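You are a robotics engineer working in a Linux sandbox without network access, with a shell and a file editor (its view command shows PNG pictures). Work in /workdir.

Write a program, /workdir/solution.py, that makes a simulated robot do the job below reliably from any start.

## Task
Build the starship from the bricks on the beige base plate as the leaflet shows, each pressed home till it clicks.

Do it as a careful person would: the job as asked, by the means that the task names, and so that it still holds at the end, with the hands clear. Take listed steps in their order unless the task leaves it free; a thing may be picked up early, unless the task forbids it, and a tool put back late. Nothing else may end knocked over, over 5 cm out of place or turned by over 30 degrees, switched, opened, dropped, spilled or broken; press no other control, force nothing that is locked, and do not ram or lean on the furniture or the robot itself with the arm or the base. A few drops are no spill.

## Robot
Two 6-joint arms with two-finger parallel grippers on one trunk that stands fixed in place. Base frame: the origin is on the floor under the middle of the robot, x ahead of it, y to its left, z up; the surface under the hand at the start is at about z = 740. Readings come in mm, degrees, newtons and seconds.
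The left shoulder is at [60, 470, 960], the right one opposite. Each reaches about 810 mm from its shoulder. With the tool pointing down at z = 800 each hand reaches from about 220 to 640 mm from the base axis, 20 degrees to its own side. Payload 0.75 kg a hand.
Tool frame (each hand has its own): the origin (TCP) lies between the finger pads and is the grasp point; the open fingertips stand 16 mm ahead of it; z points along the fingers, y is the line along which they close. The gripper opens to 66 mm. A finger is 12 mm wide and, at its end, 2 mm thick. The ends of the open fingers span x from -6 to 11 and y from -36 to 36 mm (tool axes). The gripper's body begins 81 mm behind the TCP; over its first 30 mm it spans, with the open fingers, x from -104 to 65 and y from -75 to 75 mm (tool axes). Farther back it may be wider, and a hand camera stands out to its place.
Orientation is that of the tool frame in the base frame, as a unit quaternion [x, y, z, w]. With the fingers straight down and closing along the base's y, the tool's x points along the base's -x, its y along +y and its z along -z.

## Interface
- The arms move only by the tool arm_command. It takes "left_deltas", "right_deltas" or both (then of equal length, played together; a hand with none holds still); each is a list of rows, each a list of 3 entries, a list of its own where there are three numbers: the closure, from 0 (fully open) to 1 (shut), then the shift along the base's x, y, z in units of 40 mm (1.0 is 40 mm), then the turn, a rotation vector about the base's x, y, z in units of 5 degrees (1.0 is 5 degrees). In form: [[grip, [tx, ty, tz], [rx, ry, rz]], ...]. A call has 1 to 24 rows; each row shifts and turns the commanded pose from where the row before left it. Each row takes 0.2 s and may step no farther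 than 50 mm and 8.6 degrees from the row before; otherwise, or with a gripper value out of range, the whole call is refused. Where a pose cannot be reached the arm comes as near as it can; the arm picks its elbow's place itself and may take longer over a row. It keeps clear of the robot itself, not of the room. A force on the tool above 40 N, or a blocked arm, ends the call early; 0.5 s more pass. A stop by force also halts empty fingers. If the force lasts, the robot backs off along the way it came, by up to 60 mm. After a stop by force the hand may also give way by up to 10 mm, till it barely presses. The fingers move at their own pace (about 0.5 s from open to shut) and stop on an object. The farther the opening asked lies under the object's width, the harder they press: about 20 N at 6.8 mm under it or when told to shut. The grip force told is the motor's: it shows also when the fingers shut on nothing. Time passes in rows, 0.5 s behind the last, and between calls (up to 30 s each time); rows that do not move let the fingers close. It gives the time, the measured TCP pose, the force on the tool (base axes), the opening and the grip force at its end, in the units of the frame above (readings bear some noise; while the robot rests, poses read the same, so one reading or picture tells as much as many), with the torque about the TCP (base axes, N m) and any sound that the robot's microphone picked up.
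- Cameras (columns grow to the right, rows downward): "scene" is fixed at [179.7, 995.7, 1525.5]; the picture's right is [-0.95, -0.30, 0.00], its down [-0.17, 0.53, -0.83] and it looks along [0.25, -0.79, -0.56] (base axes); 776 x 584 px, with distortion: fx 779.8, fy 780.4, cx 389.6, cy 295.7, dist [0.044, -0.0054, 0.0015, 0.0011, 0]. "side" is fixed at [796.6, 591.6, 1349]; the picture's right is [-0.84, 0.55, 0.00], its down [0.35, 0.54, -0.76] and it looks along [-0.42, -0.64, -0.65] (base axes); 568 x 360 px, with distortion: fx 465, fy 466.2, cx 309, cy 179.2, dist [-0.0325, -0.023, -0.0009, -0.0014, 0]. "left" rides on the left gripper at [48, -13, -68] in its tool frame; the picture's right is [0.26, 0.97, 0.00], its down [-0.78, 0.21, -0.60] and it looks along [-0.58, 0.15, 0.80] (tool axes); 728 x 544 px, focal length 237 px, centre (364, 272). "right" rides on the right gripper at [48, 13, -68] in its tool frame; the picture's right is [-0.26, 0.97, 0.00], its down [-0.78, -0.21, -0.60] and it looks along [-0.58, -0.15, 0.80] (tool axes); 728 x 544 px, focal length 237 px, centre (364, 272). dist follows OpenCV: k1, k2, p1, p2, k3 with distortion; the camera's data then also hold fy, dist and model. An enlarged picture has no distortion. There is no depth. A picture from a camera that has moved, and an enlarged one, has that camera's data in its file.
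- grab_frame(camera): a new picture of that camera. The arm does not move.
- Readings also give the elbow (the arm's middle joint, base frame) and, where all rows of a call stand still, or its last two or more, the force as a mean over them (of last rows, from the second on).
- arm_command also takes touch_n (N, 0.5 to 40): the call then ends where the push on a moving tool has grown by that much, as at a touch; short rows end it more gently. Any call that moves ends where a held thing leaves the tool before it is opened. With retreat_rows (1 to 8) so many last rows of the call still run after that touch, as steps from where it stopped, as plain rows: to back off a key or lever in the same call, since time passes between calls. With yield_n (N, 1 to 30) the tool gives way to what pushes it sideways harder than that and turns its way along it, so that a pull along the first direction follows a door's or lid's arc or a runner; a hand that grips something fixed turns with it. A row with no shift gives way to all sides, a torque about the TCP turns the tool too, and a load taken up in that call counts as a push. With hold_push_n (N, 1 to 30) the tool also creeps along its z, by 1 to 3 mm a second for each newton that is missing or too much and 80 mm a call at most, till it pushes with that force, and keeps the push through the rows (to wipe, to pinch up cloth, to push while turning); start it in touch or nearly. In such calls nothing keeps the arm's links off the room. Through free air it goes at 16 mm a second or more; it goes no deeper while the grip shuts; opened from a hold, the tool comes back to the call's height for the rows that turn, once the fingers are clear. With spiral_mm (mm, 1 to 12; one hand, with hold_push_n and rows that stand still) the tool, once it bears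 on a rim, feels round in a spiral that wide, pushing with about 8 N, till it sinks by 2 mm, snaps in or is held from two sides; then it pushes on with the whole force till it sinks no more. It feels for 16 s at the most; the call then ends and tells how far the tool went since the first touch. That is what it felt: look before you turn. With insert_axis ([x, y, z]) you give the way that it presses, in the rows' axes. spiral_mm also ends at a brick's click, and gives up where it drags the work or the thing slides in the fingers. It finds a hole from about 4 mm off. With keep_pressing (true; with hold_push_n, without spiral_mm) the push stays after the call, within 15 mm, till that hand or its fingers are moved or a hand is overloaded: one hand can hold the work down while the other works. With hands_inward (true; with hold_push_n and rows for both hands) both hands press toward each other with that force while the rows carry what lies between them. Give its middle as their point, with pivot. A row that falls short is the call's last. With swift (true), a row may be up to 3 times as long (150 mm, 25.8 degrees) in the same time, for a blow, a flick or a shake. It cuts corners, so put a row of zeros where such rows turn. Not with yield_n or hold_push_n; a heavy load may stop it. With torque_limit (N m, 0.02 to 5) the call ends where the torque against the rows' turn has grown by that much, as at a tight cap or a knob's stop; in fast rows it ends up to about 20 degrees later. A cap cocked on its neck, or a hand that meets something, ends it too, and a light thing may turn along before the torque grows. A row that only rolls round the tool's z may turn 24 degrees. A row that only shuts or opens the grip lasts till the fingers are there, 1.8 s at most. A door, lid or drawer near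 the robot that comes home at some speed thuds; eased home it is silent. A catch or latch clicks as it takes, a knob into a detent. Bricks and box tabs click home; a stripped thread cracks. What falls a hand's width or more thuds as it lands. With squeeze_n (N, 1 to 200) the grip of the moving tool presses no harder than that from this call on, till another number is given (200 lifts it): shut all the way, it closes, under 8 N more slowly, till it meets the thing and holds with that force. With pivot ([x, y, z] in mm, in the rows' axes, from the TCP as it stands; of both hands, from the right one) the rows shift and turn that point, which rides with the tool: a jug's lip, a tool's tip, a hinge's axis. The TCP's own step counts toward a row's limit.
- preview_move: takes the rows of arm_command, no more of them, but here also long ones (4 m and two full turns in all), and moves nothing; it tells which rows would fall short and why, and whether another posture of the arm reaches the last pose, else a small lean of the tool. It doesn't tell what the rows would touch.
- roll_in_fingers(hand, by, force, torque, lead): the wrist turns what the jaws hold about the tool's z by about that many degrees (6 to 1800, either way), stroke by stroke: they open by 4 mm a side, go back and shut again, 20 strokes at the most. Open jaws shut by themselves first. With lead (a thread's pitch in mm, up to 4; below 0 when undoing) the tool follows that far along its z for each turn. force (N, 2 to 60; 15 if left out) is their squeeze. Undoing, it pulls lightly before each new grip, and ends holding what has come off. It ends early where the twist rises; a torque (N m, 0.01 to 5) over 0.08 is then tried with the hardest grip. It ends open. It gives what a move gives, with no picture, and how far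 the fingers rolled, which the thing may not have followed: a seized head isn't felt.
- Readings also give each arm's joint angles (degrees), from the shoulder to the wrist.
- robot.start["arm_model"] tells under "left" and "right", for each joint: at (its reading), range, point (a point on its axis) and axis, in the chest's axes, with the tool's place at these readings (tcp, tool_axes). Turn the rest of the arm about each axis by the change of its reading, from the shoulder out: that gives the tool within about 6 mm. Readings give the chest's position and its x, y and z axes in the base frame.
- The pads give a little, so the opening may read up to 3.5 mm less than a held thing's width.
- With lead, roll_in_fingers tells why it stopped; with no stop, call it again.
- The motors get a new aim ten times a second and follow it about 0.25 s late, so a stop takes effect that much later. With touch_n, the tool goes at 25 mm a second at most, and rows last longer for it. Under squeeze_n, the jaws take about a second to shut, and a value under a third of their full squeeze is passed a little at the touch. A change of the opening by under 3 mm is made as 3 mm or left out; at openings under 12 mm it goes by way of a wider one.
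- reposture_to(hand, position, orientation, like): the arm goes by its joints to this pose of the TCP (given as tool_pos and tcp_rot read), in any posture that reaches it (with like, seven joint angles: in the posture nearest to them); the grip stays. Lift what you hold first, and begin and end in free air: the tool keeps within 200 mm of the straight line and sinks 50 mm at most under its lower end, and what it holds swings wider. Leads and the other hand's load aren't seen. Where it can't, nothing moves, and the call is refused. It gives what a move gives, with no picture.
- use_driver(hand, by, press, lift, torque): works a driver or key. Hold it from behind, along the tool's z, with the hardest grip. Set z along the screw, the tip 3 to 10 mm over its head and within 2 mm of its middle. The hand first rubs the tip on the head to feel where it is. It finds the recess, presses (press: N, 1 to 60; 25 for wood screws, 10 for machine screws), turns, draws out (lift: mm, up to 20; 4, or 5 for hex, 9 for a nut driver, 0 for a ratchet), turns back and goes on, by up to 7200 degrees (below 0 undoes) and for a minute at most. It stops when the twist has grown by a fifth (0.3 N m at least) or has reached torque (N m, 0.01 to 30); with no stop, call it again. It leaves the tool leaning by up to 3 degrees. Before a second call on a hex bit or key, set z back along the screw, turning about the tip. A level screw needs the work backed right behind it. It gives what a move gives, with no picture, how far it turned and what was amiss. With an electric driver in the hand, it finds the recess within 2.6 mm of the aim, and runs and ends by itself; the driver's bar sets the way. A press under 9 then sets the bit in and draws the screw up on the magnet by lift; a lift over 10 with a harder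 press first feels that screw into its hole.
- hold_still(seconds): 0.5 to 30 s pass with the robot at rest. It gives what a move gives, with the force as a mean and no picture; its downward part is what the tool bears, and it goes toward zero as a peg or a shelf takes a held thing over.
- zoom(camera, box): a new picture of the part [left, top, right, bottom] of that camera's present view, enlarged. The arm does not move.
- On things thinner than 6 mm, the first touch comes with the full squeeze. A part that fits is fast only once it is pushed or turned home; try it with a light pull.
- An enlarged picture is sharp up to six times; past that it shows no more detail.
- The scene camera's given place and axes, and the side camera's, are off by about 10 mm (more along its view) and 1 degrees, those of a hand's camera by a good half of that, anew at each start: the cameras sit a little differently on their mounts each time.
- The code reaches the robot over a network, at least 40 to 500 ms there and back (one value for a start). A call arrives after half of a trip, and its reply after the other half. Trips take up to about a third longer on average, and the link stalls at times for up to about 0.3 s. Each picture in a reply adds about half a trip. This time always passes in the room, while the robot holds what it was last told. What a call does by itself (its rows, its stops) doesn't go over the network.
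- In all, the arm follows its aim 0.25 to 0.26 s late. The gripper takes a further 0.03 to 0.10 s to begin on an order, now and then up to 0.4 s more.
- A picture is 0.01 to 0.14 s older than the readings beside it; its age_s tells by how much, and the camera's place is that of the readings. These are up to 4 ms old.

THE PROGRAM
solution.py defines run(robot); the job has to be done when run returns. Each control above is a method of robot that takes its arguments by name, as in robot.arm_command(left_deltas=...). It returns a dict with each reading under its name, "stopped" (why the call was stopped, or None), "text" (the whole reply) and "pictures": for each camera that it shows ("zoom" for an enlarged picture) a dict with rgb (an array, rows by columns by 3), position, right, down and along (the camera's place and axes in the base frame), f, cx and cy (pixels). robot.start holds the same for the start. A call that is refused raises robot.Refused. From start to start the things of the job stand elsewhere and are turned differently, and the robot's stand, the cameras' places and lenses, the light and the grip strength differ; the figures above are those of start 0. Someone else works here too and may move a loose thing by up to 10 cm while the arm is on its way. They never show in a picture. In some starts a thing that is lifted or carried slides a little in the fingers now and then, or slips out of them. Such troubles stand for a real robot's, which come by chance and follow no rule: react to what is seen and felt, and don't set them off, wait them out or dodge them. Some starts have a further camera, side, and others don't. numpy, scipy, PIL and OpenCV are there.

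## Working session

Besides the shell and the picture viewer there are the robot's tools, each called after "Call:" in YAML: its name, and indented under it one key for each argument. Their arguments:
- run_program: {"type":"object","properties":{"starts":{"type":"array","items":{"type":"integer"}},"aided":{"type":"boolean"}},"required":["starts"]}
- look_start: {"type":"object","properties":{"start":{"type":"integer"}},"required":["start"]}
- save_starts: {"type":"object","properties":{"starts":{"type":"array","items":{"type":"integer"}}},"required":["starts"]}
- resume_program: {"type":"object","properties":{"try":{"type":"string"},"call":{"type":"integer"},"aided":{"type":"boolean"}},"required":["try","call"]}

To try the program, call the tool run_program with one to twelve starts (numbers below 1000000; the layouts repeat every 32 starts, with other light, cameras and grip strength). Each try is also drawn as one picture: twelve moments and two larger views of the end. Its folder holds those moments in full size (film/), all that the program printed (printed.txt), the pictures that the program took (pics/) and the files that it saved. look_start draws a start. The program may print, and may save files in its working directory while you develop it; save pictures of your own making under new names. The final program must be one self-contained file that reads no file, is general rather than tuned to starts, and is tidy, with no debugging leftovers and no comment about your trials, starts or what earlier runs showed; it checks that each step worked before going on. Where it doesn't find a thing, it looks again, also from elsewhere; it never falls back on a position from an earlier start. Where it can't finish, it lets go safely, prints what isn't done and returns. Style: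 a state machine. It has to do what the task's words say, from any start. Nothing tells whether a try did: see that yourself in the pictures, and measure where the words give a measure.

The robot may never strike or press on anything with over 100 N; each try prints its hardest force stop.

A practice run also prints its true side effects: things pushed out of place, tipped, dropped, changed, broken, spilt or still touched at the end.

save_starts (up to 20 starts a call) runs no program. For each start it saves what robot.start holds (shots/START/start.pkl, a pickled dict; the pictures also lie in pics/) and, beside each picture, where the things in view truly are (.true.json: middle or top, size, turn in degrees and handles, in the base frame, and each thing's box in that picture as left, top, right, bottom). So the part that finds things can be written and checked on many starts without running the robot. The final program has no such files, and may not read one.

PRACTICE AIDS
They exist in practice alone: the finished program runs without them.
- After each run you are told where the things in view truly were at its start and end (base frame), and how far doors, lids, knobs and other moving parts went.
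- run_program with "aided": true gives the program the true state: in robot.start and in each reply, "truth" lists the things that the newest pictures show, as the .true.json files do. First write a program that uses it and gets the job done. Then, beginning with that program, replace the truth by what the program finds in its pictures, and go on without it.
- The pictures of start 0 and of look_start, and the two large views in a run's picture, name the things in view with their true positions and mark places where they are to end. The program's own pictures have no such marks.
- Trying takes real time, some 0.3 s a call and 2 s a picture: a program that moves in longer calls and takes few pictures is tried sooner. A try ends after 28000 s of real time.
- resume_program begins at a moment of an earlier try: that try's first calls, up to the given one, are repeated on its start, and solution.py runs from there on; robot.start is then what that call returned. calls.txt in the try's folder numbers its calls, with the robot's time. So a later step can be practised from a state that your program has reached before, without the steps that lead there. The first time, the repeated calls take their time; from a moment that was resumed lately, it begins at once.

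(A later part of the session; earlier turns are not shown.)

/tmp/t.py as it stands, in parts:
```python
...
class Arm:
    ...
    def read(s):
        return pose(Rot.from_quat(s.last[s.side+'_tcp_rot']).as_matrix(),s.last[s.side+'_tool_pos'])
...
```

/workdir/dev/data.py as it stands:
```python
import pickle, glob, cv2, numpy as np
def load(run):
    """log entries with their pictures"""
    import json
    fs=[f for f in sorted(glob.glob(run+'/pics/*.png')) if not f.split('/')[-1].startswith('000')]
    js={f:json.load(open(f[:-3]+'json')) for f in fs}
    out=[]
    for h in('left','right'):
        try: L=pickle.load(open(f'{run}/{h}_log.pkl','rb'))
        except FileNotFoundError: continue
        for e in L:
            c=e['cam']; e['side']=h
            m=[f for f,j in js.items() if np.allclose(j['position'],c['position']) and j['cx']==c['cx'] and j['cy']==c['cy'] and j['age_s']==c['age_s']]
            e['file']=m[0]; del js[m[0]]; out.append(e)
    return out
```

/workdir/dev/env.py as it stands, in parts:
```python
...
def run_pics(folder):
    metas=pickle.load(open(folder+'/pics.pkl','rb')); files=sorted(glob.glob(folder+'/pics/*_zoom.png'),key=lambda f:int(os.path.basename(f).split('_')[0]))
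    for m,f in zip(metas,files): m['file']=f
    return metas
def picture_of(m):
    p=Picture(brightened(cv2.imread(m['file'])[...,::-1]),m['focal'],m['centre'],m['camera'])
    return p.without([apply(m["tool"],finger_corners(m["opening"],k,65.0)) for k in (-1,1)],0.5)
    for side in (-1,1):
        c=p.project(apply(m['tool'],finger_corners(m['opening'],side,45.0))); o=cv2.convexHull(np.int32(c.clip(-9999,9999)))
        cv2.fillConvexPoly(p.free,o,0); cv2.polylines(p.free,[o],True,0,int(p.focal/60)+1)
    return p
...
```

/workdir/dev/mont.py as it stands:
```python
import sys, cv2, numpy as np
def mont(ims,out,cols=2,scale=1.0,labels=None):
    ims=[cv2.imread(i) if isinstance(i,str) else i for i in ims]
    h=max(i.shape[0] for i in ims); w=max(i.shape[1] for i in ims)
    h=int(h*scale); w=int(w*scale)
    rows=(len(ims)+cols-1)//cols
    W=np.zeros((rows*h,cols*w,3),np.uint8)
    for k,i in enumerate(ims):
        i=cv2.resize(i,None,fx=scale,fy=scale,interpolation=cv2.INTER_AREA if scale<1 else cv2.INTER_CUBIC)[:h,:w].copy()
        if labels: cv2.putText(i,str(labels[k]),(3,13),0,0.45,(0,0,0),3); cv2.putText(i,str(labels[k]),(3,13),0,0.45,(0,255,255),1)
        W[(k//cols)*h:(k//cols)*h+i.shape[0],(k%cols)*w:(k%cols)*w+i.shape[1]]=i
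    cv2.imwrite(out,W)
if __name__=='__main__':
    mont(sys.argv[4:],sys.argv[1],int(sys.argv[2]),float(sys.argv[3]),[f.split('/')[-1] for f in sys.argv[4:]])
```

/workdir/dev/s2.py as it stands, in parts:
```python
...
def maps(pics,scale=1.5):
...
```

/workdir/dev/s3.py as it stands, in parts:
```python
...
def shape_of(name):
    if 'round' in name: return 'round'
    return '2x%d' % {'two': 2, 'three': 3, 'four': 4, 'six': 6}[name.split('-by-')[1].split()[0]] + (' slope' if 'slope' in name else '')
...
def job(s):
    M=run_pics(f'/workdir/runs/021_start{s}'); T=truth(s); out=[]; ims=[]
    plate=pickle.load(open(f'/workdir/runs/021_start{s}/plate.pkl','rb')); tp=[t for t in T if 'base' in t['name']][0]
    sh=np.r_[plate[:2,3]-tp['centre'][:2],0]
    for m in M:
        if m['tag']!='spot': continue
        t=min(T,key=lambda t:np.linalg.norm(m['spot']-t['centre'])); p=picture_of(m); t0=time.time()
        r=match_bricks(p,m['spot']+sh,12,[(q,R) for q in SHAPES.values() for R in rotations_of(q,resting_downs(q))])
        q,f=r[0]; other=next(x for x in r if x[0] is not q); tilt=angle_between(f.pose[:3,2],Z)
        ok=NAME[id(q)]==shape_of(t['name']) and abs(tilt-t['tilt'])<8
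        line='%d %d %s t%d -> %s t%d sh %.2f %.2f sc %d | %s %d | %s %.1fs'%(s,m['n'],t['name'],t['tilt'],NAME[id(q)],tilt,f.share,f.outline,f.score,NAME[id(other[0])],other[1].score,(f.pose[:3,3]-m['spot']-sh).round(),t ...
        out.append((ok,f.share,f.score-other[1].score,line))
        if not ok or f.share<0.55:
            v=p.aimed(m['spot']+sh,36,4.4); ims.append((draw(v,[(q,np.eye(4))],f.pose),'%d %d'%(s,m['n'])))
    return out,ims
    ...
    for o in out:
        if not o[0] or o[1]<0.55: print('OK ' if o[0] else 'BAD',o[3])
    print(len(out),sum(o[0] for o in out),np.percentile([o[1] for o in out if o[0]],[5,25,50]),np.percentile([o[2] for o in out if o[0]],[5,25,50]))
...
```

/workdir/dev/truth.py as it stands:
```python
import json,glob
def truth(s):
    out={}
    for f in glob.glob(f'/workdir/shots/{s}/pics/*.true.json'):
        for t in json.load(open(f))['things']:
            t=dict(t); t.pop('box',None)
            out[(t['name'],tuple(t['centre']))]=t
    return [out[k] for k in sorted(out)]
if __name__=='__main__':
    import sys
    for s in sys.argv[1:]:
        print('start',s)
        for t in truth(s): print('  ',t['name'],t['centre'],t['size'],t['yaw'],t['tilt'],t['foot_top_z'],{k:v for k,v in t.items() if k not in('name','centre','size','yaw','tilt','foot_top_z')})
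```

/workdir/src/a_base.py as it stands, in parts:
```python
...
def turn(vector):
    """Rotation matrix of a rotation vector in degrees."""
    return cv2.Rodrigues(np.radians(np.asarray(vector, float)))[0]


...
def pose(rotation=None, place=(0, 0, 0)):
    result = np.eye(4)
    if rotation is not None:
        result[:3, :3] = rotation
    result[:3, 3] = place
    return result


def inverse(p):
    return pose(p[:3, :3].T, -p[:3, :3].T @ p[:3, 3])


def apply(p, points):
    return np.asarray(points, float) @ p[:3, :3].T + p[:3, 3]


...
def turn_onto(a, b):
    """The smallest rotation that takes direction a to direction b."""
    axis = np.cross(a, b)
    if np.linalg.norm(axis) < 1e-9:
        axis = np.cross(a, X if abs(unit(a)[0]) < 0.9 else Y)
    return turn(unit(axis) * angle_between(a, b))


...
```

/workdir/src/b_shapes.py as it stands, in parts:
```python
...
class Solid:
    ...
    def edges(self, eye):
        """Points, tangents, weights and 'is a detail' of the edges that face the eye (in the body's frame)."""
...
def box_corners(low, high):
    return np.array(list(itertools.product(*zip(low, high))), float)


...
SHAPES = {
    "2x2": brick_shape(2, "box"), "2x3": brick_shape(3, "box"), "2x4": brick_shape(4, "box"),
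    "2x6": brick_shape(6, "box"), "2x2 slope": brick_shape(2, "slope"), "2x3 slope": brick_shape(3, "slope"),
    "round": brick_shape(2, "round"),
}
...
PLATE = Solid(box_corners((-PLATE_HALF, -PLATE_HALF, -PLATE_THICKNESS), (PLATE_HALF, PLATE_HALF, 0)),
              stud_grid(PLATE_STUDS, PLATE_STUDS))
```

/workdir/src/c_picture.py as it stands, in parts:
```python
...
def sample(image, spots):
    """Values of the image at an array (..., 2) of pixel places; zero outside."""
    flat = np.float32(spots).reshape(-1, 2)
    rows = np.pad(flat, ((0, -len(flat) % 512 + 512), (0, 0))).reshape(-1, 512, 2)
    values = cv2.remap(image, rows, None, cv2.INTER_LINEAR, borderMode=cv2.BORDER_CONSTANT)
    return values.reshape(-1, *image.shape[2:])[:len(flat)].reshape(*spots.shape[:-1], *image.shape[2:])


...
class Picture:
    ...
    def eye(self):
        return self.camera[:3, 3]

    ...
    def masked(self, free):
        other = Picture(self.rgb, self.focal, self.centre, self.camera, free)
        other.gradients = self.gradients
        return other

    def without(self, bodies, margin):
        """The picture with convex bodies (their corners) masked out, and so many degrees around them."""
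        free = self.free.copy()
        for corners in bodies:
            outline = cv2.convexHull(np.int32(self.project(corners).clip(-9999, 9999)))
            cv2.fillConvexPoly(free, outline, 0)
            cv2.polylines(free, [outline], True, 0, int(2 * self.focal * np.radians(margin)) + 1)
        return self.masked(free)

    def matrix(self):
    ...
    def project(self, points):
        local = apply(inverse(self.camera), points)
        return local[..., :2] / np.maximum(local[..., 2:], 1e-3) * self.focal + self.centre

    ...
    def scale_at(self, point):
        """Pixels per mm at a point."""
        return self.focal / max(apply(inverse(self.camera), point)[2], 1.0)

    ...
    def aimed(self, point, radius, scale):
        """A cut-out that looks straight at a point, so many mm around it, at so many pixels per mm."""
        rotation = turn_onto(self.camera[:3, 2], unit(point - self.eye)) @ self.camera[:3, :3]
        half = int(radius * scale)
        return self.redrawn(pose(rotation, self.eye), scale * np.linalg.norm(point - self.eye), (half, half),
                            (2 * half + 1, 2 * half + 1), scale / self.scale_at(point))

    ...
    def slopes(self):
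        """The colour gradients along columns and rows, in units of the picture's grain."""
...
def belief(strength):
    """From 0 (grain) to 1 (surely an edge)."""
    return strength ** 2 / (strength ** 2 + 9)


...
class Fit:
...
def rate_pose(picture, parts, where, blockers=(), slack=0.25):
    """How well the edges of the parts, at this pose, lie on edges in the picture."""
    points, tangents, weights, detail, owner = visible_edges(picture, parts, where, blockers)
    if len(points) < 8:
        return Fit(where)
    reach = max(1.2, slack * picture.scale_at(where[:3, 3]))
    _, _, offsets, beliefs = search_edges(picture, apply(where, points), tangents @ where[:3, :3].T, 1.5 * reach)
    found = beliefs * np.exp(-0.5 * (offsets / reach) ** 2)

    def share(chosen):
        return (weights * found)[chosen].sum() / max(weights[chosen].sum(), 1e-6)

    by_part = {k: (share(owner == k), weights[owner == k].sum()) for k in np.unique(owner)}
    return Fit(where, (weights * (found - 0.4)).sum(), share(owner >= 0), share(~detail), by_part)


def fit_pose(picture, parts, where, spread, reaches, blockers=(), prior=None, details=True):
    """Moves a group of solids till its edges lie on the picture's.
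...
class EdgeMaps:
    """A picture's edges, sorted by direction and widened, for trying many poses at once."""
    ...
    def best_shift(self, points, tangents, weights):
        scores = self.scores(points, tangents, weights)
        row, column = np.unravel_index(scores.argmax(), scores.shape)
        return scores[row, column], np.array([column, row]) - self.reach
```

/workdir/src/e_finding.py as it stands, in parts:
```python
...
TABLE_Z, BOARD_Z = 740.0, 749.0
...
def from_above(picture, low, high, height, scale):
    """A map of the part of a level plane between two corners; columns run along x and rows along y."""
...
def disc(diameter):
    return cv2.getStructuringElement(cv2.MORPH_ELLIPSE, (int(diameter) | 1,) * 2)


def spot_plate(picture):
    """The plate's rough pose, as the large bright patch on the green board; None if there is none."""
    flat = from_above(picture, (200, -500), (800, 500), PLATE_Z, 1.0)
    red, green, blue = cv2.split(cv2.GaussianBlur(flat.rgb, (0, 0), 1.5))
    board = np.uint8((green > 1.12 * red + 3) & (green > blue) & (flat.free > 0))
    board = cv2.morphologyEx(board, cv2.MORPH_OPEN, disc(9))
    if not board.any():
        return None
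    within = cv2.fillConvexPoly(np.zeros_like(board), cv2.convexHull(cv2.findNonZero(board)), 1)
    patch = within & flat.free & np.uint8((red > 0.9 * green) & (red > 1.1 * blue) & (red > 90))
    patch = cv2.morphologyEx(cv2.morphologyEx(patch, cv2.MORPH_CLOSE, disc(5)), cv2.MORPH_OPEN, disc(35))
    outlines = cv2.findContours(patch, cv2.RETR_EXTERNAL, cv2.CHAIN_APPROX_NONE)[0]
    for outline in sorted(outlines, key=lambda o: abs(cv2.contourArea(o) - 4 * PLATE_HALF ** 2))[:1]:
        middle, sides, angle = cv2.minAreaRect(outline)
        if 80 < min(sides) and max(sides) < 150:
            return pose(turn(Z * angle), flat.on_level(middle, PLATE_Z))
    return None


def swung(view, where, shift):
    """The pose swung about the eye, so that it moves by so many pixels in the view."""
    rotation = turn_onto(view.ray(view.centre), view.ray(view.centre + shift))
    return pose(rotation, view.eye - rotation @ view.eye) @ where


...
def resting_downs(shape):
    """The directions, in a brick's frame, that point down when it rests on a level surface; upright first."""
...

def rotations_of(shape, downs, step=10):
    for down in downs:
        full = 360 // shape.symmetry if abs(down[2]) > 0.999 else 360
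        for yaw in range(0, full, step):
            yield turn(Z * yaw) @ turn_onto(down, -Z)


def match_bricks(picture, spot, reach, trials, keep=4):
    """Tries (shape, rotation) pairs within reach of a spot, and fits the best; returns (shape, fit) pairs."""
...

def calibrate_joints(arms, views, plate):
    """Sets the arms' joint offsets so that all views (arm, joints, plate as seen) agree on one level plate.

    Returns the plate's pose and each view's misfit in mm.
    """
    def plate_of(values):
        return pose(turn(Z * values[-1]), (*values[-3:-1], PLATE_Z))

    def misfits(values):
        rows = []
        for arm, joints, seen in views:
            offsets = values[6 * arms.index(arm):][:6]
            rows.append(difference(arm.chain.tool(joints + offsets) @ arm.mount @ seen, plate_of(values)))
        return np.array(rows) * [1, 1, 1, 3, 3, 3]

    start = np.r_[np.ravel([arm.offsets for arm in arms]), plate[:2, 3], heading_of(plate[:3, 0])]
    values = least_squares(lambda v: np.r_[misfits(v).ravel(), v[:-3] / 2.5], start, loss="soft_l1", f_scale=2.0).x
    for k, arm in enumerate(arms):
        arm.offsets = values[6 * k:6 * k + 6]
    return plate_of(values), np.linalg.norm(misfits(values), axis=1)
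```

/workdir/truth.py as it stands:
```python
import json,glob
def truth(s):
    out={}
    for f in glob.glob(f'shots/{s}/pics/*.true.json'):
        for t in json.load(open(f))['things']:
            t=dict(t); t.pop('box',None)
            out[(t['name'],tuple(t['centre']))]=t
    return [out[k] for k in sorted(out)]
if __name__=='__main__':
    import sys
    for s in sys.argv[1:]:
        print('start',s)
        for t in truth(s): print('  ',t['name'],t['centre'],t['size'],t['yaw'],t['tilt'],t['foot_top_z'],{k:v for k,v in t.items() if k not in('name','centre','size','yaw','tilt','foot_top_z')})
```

View /tmp/v.png

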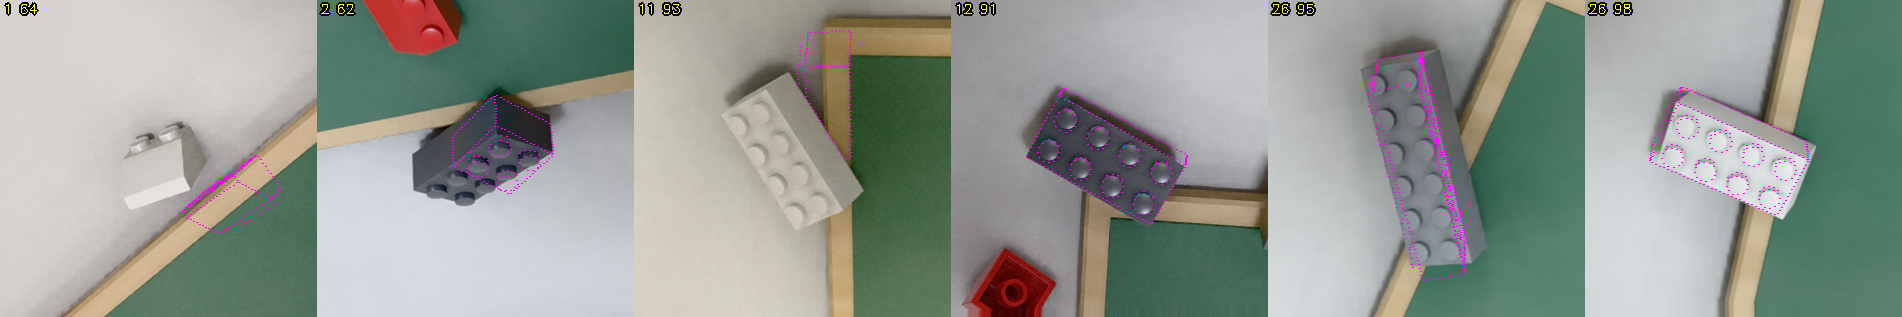

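```bash
cd /workdir; python3 - <<'E'
p='src/e_finding.py'; s=open(p).read()
a=s.index("def rotations_of("); b=s.index("def calibrate_joints(")
s=s[:a]+'''def rotations_of(shape, downs, leans=(np.eye(3),), step=10):
    for down, lean in itertools.product(downs, leans):
        full = 360 // shape.symmetry if abs(down[2]) > 0.999 else 360
        for yaw in range(0, full, step):
            yield lean @ turn(Z * yaw) @ turn_onto(down, -Z)


class Matcher:
    """Tries shapes in many attitudes on the part of a picture around a spot."""
    SURE = 0.72
    LEANS = [turn(turn(Z * direction) @ X * 24) for direction in range(0, 360, 45)]

    def __init__(self, picture, spot, reach):
        scale = min(2.2, picture.scale_at(spot))
        self.spot, self.view = spot, picture.aimed(spot, 30 + reach, scale)
        self.maps = EdgeMaps(self.view, 2, int(reach * scale))
        self.fine = picture.aimed(spot, 32 + reach, min(6.0, picture.scale_at(spot)))
        self.waiting, self.fits = {}, {}

    def offer(self, shape, rotations):
        for rotation in rotations:
            where = pose(rotation, self.spot)
            points, tangents, weights, _ = shape.edges(apply(inverse(where), self.view.eye))
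            score, shift = self.maps.best_shift(apply(where, points), tangents @ rotation.T, weights)
            self.waiting.setdefault(shape, []).append((score, swung(self.view, where, shift)))

    def refine(self, shape, where, reaches=(1.8, 1.2, 0.8, 0.5, 0.4)):
        fit = fit_pose(self.fine, [(shape, np.eye(4))], where, [6] * 3 + [8] * 3, reaches)
        self.fits[shape] = max(self.fits.get(shape, fit), fit, key=lambda f: f.score)

    def best(self, keep):
        """Fits the best offers of each shape; returns the shape and fit that explain the most."""
        for shape, offers in self.waiting.items():
            offers.sort(key=lambda offer: -offer[0])
            for _, where in offers[:keep]:
                self.refine(shape, where)
            del offers[:keep]
        shape = max(self.fits, key=lambda s: self.fits[s].score)
        self.refine(shape, self.fits[shape].pose, (1.2, 0.8, 0.8, 0.5, 0.4))
        return shape, self.fits[shape]

    def identify(self, shapes):
        """Tries bricks that lie flat, then ones that lean upright, then ones that lean any way."""
        for downs, leans, keep in ((slice(None), [np.eye(3)], 4), (slice(1), self.LEANS, 6), (slice(1, None), self.LEANS, 8)):
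            for shape in shapes:
                self.offer(shape, rotations_of(shape, resting_downs(shape)[downs], leans, 10 if keep < 8 else 15))
            shape, fit = self.best(keep)
            if fit.share > self.SURE - 0.03 * (keep - 4) or fit.share < 0.3:
                break
        return shape, fit


'''+s[b:]
open(p,'w').write(s)
E
cd dev; python3 - <<'E'
s=open('s3.py').read()
s=s.replace("r=match_bricks(p,m['spot']+sh,12,[(q,R) for q in SHAPES.values() for R in rotations_of(q,resting_downs(q))])","mt=Matcher(p,m['spot']+sh,12); mt.identify(SHAPES.values()); r=sorted(mt.fits.items(),key=lambda x:-x[1].score)")
s=s.replace("o[1]<0.55","o[1]<0.7").replace("f.share<0.55","f.share<0.7")
open('s3.py','w').write(s)
E
OMP_NUM_THREADS=1 OPENBLAS_NUM_THREADS=1 python3 s3.py
```

```text
BAD 1 64 white two-by-two sloped brick t90 -> 2x6 t108 sh 0.51 0.50 sc 46 | 2x2 slope 31 | [ 9. -2.  4.] 5.9s
OK  9 96 white two-by-three brick t0 -> 2x3 t0 sh 0.68 0.74 sc 60 | 2x6 49 | [ 1.  0. -2.] 2.5s
OK  11 91 white two-by-three sloped brick t90 -> 2x3 slope t90 sh 0.61 0.58 sc 28 | 2x2 slope 9 | [-1.  1. -0.] 6.4s
BAD 18 85 white two-by-three sloped brick t0 -> 2x3 slope t8 sh 0.78 0.81 sc 43 | 2x3 35 | [-0. -1.  4.] 1.0s
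BAD 18 92 white two-by-three brick t0 -> 2x3 t8 sh 0.86 0.91 sc 80 | 2x4 71 | [ 2. -1.  5.] 2.3s
OK  26 69 black round brick t0 -> round t0 sh 0.70 0.75 sc 36 | 2x2 8 | [ 1.  1. -2.] 2.4s
135 132 [0.74 0.8  0.85] [11.32 27.74 36.83]
```

View /tmp/v.png

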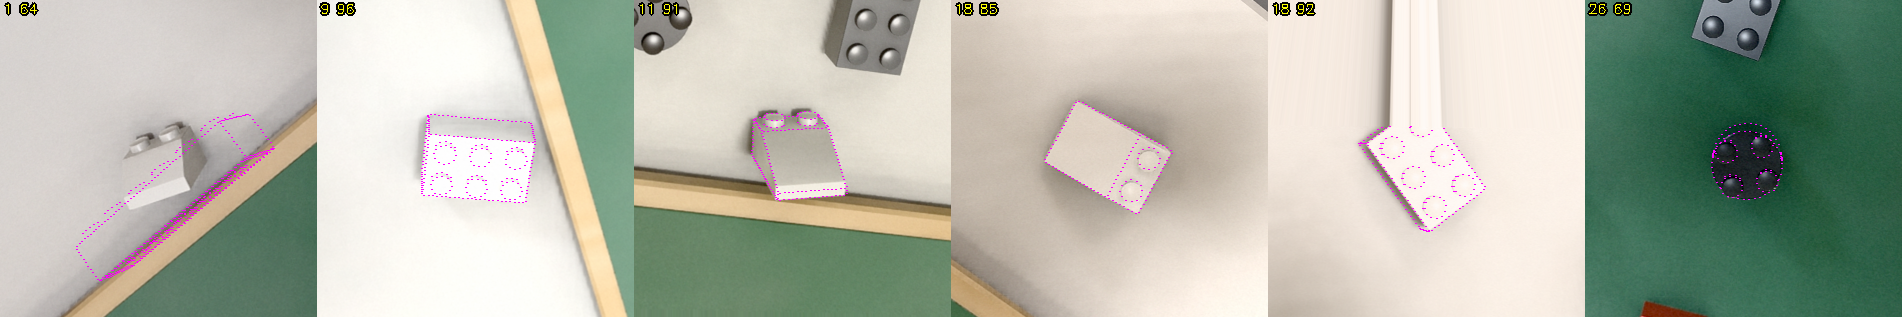

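```bash
cd /workdir; python3 - <<'E'
p='src/c_picture.py'; s=open(p).read()
s=s.replace("(weights * (found - 0.4)).sum(), share(owner >= 0)","(weights * (found - 0.5)).sum(), share(owner >= 0)")
s=s.replace('''        free = self.free.copy()
        for corners in bodies:
            outline = cv2.convexHull(np.int32(self.project(corners).clip(-9999, 9999)))
            cv2.fillConvexPoly(free, outline, 0)
            cv2.polylines(free, [outline], True, 0, int(2 * self.focal * np.radians(margin)) + 1)
        return self.masked(free)
''','''        return self.masked(self.free & ~self.covered(bodies, self.focal * np.radians(margin)))

    def covered(self, bodies, margin=0):
        """The pixels that convex bodies (their corners) cover, with a margin in pixels that may be negative."""
        mask = np.zeros_like(self.free)
        for corners in bodies:
            outline = cv2.convexHull(np.int32(self.project(corners).clip(-9999, 9999)))
            cv2.fillConvexPoly(mask, outline, 1)
            cv2.polylines(mask, [outline], True, int(margin >= 0), int(2 * abs(margin)) + 1)
        return mask > 0
''')
open(p,'w').write(s)
E
cd dev; cat > s4.py <<'E'
from s3 import *
def job(s):
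    M=run_pics(f'/workdir/runs/021_start{s}'); T=truth(s); out=[]
    plate=pickle.load(open(f'/workdir/runs/021_start{s}/plate.pkl','rb')); tp=[t for t in T if 'base' in t['name']][0]
    sh=np.r_[plate[:2,3]-tp['centre'][:2],0]
    for m in M:
        if m['tag']!='spot': continue
        t=min(T,key=lambda t:np.linalg.norm(m['spot']-t['centre'])); p=picture_of(m)
        mt=Matcher(p,m['spot']+sh,12); q,f=mt.identify([SHAPES[shape_of(t['name'])]]); v=mt.fine
        c=[apply(f.pose,q.corners)]; sc=v.scale_at(f.pose[:3,3]); inner=v.covered(c,-1.2*sc)&(v.free>0); ring=v.covered(c,22*sc)&~v.covered(c,6*sc)&(v.free>0)
        px=v.rgb[inner]; R=v.rgb[ring]; g=(R[:,1]>1.12*R[:,0]+3)&(R[:,1]>R[:,2])
        col=np.median(px,0); hi=np.percentile(px[:,1],60)
        ch=px/px.sum(1,keepdims=True); ev=(np.abs(ch-np.median(ch,0)).max(1)<0.03).mean()
        ref=np.median(R[g,1]) if g.mean()>0.5 else np.percentile(R[~g,1],60)
        out.append((t['name'].split(' two')[0].split(' round')[0],g.mean()>0.5,hi/ref,col[0]/col[1],col[2]/col[0],ev,hi,f.pose[2,3]-t['centre'][2],f.share,np.linalg.norm(f.pose[:2,3]-t['centre'][:2]-sh[:2])))
    return out
cv2.setNumThreads(1)
R=sum(Pool(2).map(job,(1,2,9,11,12,13,17,18,26)),[])
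for name in sorted({r[0] for r in R}):
    for g in (True,False):
        A=np.array([r[2:] for r in R if r[0]==name and r[1]==g])
        if len(A): print(name,'green' if g else 'table',len(A),' | '.join('%.2f %.2f %.2f'%tuple(c) for c in np.percentile(A,[0,50,100],axis=0).T))
E
OMP_NUM_THREADS=1 OPENBLAS_NUM_THREADS=1 python3 s4.py
```

```text
black green 23 0.38 0.61 1.20 | 0.80 1.06 1.16 | 0.63 1.01 1.33 | 0.00 0.71 0.91 | 36.75 69.74 137.66 | -6.39 -3.24 -1.55 | 0.70 0.82 0.97 | 0.31 1.46 4.19
black table 4 0.28 0.34 0.62 | 0.88 0.99 1.08 | 0.75 1.03 1.26 | 0.75 0.80 0.95 | 56.63 70.42 137.93 | -4.49 -2.81 -1.96 | 0.75 0.82 0.86 | 1.16 1.74 5.21
dark grey green 7 0.75 0.86 0.98 | 0.92 1.00 1.07 | 0.85 1.01 1.15 | 0.67 0.80 0.93 | 70.89 106.96 135.03 | -2.93 -1.56 -0.60 | 0.81 0.86 0.90 | 0.72 0.94 1.22
dark grey table 11 0.35 0.51 0.76 | 0.92 0.99 1.05 | 0.86 1.01 1.22 | 0.51 0.93 1.00 | 73.18 85.41 140.22 | -5.64 -1.76 0.78 | 0.79 0.86 0.90 | 0.47 1.54 2.59
grey green 13 1.26 1.38 1.98 | 0.94 0.99 1.03 | 0.93 1.06 1.13 | 0.85 0.95 1.00 | 141.98 169.74 221.89 | -3.64 -1.64 -0.09 | 0.81 0.86 0.96 | 0.57 1.37 3.80
grey table 5 0.46 0.75 0.78 | 0.92 0.97 1.05 | 0.91 1.07 1.25 | 0.00 1.00 1.00 | 67.20 152.03 188.09 | -1.74 -1.02 -0.24 | 0.79 0.88 0.91 | 0.71 2.20 3.02
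red green 19 0.26 0.58 1.10 | 2.69 3.39 5.92 | 0.10 0.23 0.40 | 0.03 0.28 0.69 | 29.14 71.75 133.68 | -1.77 -0.12 3.96 | 0.73 0.82 0.91 | 0.39 1.38 2.92
red table 8 0.08 0.28 0.85 | 1.23 3.48 11.27 | 0.07 0.25 0.81 | 0.12 0.47 0.67 | 13.46 62.30 203.00 | -4.30 -1.92 0.62 | 0.77 0.87 0.92 | 1.16 1.91 3.10
white green 24 1.68 1.92 2.39 | 0.98 1.01 1.07 | 0.85 1.00 1.04 | 0.77 1.00 1.00 | 165.22 228.46 251.48 | -1.83 -0.63 2.72 | 0.72 0.86 0.92 | 0.55 1.59 4.51
white table 21 0.78 1.05 1.20 | 0.97 1.02 1.15 | 0.71 0.97 1.04 | 0.85 1.00 1.00 | 166.26 212.10 254.73 | -2.66 -1.17 4.79 | 0.27 0.79 0.91 | 0.45 1.52 17.34/workdir/dev/s4.py:13: RuntimeWarning: invalid value encountered in divide
  ch=px/px.sum(1,keepdims=True); ev=(np.abs(ch-np.median(ch,0)).max(1)<0.03).mean()
/workdir/dev/s4.py:13: RuntimeWarning: invalid value encountered in divide
  ch=px/px.sum(1,keepdims=True); ev=(np.abs(ch-np.median(ch,0)).max(1)<0.03).mean()
```

```bash
cd /workdir; cat > src/f_chart.py <<'E'

# ---------------------------------------------------------------------------
# The table seen from above
# ---------------------------------------------------------------------------

RIM_WIDTH = 6.0


class Chart:
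    """A map of the table, put together from pictures; columns run along x and rows along y."""
    LOW, HIGH, SCALE = np.array([190, -680]), np.array([790, 680]), 1.5

    def __init__(self):
        size = np.int32((self.HIGH - self.LOW) * self.SCALE)[::-1]
        self.rgb = np.zeros((*size, 3), np.float32)
        self.inside, self.edges, self.corners = np.zeros((3, *size), np.float32)

    @classmethod
    def pixel(cls, points):
        return (np.asarray(points)[..., :2] - cls.LOW) * cls.SCALE

    @classmethod
    def place(cls, pixels):
        return np.asarray(pixels) / cls.SCALE + cls.LOW

    def filled(self, points, margin=0.0):
        """The mask of the outline around some points."""
        mask, outline = np.zeros(self.inside.shape, np.uint8), cv2.convexHull(np.int32(self.pixel(points)))
        cv2.polylines(cv2.fillConvexPoly(mask, outline, 1), [outline], True, 1, int(2 * margin * self.SCALE) + 1)
        return mask > 0

    def add(self, picture, middle):
        """Takes in the colours around a place, how much edge there is, and how much of it turns corners."""
        low, high = (np.clip((middle[:2] + k * np.array([150, 230])) // 2 * 2, self.LOW, self.HIGH) for k in (-1, 1))
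        flat = from_above(picture, low, high, BOARD_Z, self.SCALE)
        column, row = np.int32(self.pixel(low))
        part = np.s_[row:row + flat.size[1], column:column + flat.size[0]]
        inside = cv2.distanceTransform(np.pad(flat.free, 1), cv2.DIST_L2, 3)[1:-1, 1:-1]
        gx, gy = flat.slopes()
        xx, xy, yy = (gx * gx).sum(2), (gx * gy).sum(2), (gy * gy).sum(2)
        weight = (inside > 3) * belief(np.sqrt(np.maximum(xx + yy - 6, 0)) / 1.5) / np.maximum(xx + yy, 1e-6)
        xx, xy, yy = (cv2.GaussianBlur(np.float32(v * weight), (0, 0), 5 * self.SCALE) for v in (xx, xy, yy))
        better = inside > self.inside[part]
        self.rgb[part][better], self.edges[part][better] = flat.rgb[better], (xx + yy)[better]
        self.inside[part] = np.maximum(self.inside[part], inside)
        self.corners[part] = np.maximum(self.corners[part], (xx + yy) / 2 - np.hypot((xx - yy) / 2, xy))

    def board(self):
        """The pose and half sizes of the green board; None if it isn't there."""
        green = np.uint8(is_green(cv2.GaussianBlur(self.rgb, (0, 0), 1.0)))
        outlines = cv2.findContours(cv2.morphologyEx(green, cv2.MORPH_OPEN, disc(9)), cv2.RETR_EXTERNAL,
                                    cv2.CHAIN_APPROX_NONE)[0]
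        if not outlines:
            return None
        outline = np.float32(self.place(max(outlines, key=cv2.contourArea)[:, 0]))
        middle, sides, angle = cv2.minAreaRect(outline)

        def misfits(values):
            local = (outline - values[:2]) @ turn(Z * values[2])[:2, :2]
            return (np.abs(local) - values[3:]).max(1)

        values = least_squares(misfits, [*middle, angle, *np.divide(sides, 2) - 1], loss="cauchy").x
        return pose(turn(Z * values[2]), (*values[:2], BOARD_Z)), values[3:] + RIM_WIDTH + 0.5

    def clutter(self, board_corners):
        """The mask of all that is large and neither the board nor bare table."""
        board, seen = self.filled(board_corners, 6), self.inside > 0
        smooth = cv2.GaussianBlur(self.rgb, (0, 0), 2.0)
        brightness = smooth.sum(2) + 1
        hue = smooth / brightness[..., None]
        around = self.filled(board_corners, 45) & ~board & seen
        bare = ((np.abs(hue - np.median(hue[around], axis=0)).max(2) < 0.045) & (self.edges < 0.15)
                & (brightness > 0.45 * np.median(brightness[around])))
        other = np.uint8(~bare & ~board)[::3, ::3]
        other = cv2.morphologyEx(cv2.morphologyEx(other, cv2.MORPH_CLOSE, disc(5)), cv2.MORPH_OPEN, disc(17))
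        _, labels, stats, _ = cv2.connectedComponentsWithStats(other)
        large = other & (stats[:, cv2.CC_STAT_AREA] > 1300)[labels]
        return cv2.resize(cv2.dilate(large, disc(7)), board.shape[::-1], interpolation=cv2.INTER_NEAREST) > 0

    def spots(self, ignored, least=0.03):
        """The places where something small seems to lie, the clearest first."""
        response = cv2.GaussianBlur(np.minimum(self.corners, 0.25) * ~ignored, (0, 0), 5 * self.SCALE)
        rows, columns = np.nonzero((response == cv2.dilate(response, disc(15 * self.SCALE))) & (response > least))
        order = np.argsort(-response[rows, columns])
        return [np.r_[self.place((columns[k], rows[k])), BOARD_Z + 3] for k in order]
E
python3 - <<'E'
p='/workdir/src/e_finding.py'; s=open(p).read()
s=s.replace('''def spot_plate(picture):''','''def is_green(rgb):
    return (rgb[..., 1] > 1.12 * rgb[..., 0] + 3) & (rgb[..., 1] > rgb[..., 2])


def spot_plate(picture):''')
s=s.replace('''    red, green, blue = cv2.split(cv2.GaussianBlur(flat.rgb, (0, 0), 1.5))
    board = np.uint8((green > 1.12 * red + 3) & (green > blue) & (flat.free > 0))
    board = cv2.morphologyEx(board, cv2.MORPH_OPEN, disc(9))''','''    smooth = cv2.GaussianBlur(flat.rgb, (0, 0), 1.5)
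    red, green, blue = cv2.split(smooth)
    board = cv2.morphologyEx(flat.free & is_green(smooth), cv2.MORPH_OPEN, disc(9))''')
open(p,'w').write(s)
E
cd dev; cat > s5.py <<'E'
from env import *
ims=[]
for s in (1,2,9,11,12,13,17,18,26):
    M=run_pics(f'/workdir/runs/021_start{s}'); t=time.time(); c=Chart(); T=truth(s)
    plate=pickle.load(open(f'/workdir/runs/021_start{s}/plate.pkl','rb')); tp=[t for t in T if 'base' in t['name']][0]
    sh=plate[:2,3]-tp['centre'][:2]
    for m in M:
        if m['tag']=='cell': c.add(picture_of(m),m['cell'])
    B,h=c.board(); corners=apply(B,box_corners([*-h,0],[*h,0])); cl=c.clutter(corners)
    sp=c.spots(cl|c.filled(apply(plate,PLATE.corners),6),0.02)
    d=np.array([min(np.linalg.norm(q[:2]-sh-t['centre'][:2]) for q in sp) for t in T if 'base' not in t['name']])
    resp=cv2.GaussianBlur(np.minimum(c.corners,.25),(0,0),7.5)
    print(s,h,'n',len(sp),'far',np.sort(d)[-4:].round(),'%.1fs'%(time.time()-t),np.sort([sample(resp,c.pixel(np.array([t['centre'][:2]])+sh))[0] for t in T])[:3])
    im=np.uint8(c.rgb[...,::-1].clip(0,255)); im[cl]=im[cl]//2+np.uint8([100,0,0])
    for q in sp: cv2.circle(im,tuple(np.int32(c.pixel(q))),22,(255,0,255),3); cv2.putText(im,'%d'%(100*sample(resp,c.pixel(q[None]))[0]),tuple(np.int32(c.pixel(q))+20),0,1.3,(0,0,255),3)
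    cv2.polylines(im,[cv2.convexHull(np.int32(c.pixel(corners)))],True,(0,0,0),2); ims.append(im)
mont(ims[:9],'/tmp/v.png',5,0.4)
E
python3 s5.py
```

```text
1 [319.56 134.01] n 38 far [ 9. 11. 18. 19.] 1.0s [0.03 0.12 0.13]
2 [134.32 320.06] n 42 far [10. 12. 15. 16.] 0.8s [0.12 0.15 0.17]
9 [134.16 319.76] n 43 far [ 9.  9.  9. 11.] 0.8s [0.11 0.12 0.12]
11 [320.39 134.25] n 36 far [14. 14. 16. 42.] 0.8s [0.1  0.11 0.12]
12 [134.56 320.47] n 37 far [10. 11. 15. 16.] 0.8s [0.12 0.13 0.15]
13 [134.57 320.13] n 41 far [ 9.  9. 12. 12.] 0.8s [0.12 0.13 0.18]
17 [319.62 133.82] n 30 far [ 10.  11.  11. 100.] 0.9s [0.12 0.14 0.15]
18 [133.96 319.96] n 37 far [12. 12. 12. 17.] 0.8s [0.02 0.05 0.07]
26 [321.32 134.2 ] n 33 far [ 9. 10. 16. 17.] 0.9s [0.14 0.15 0.15]
```

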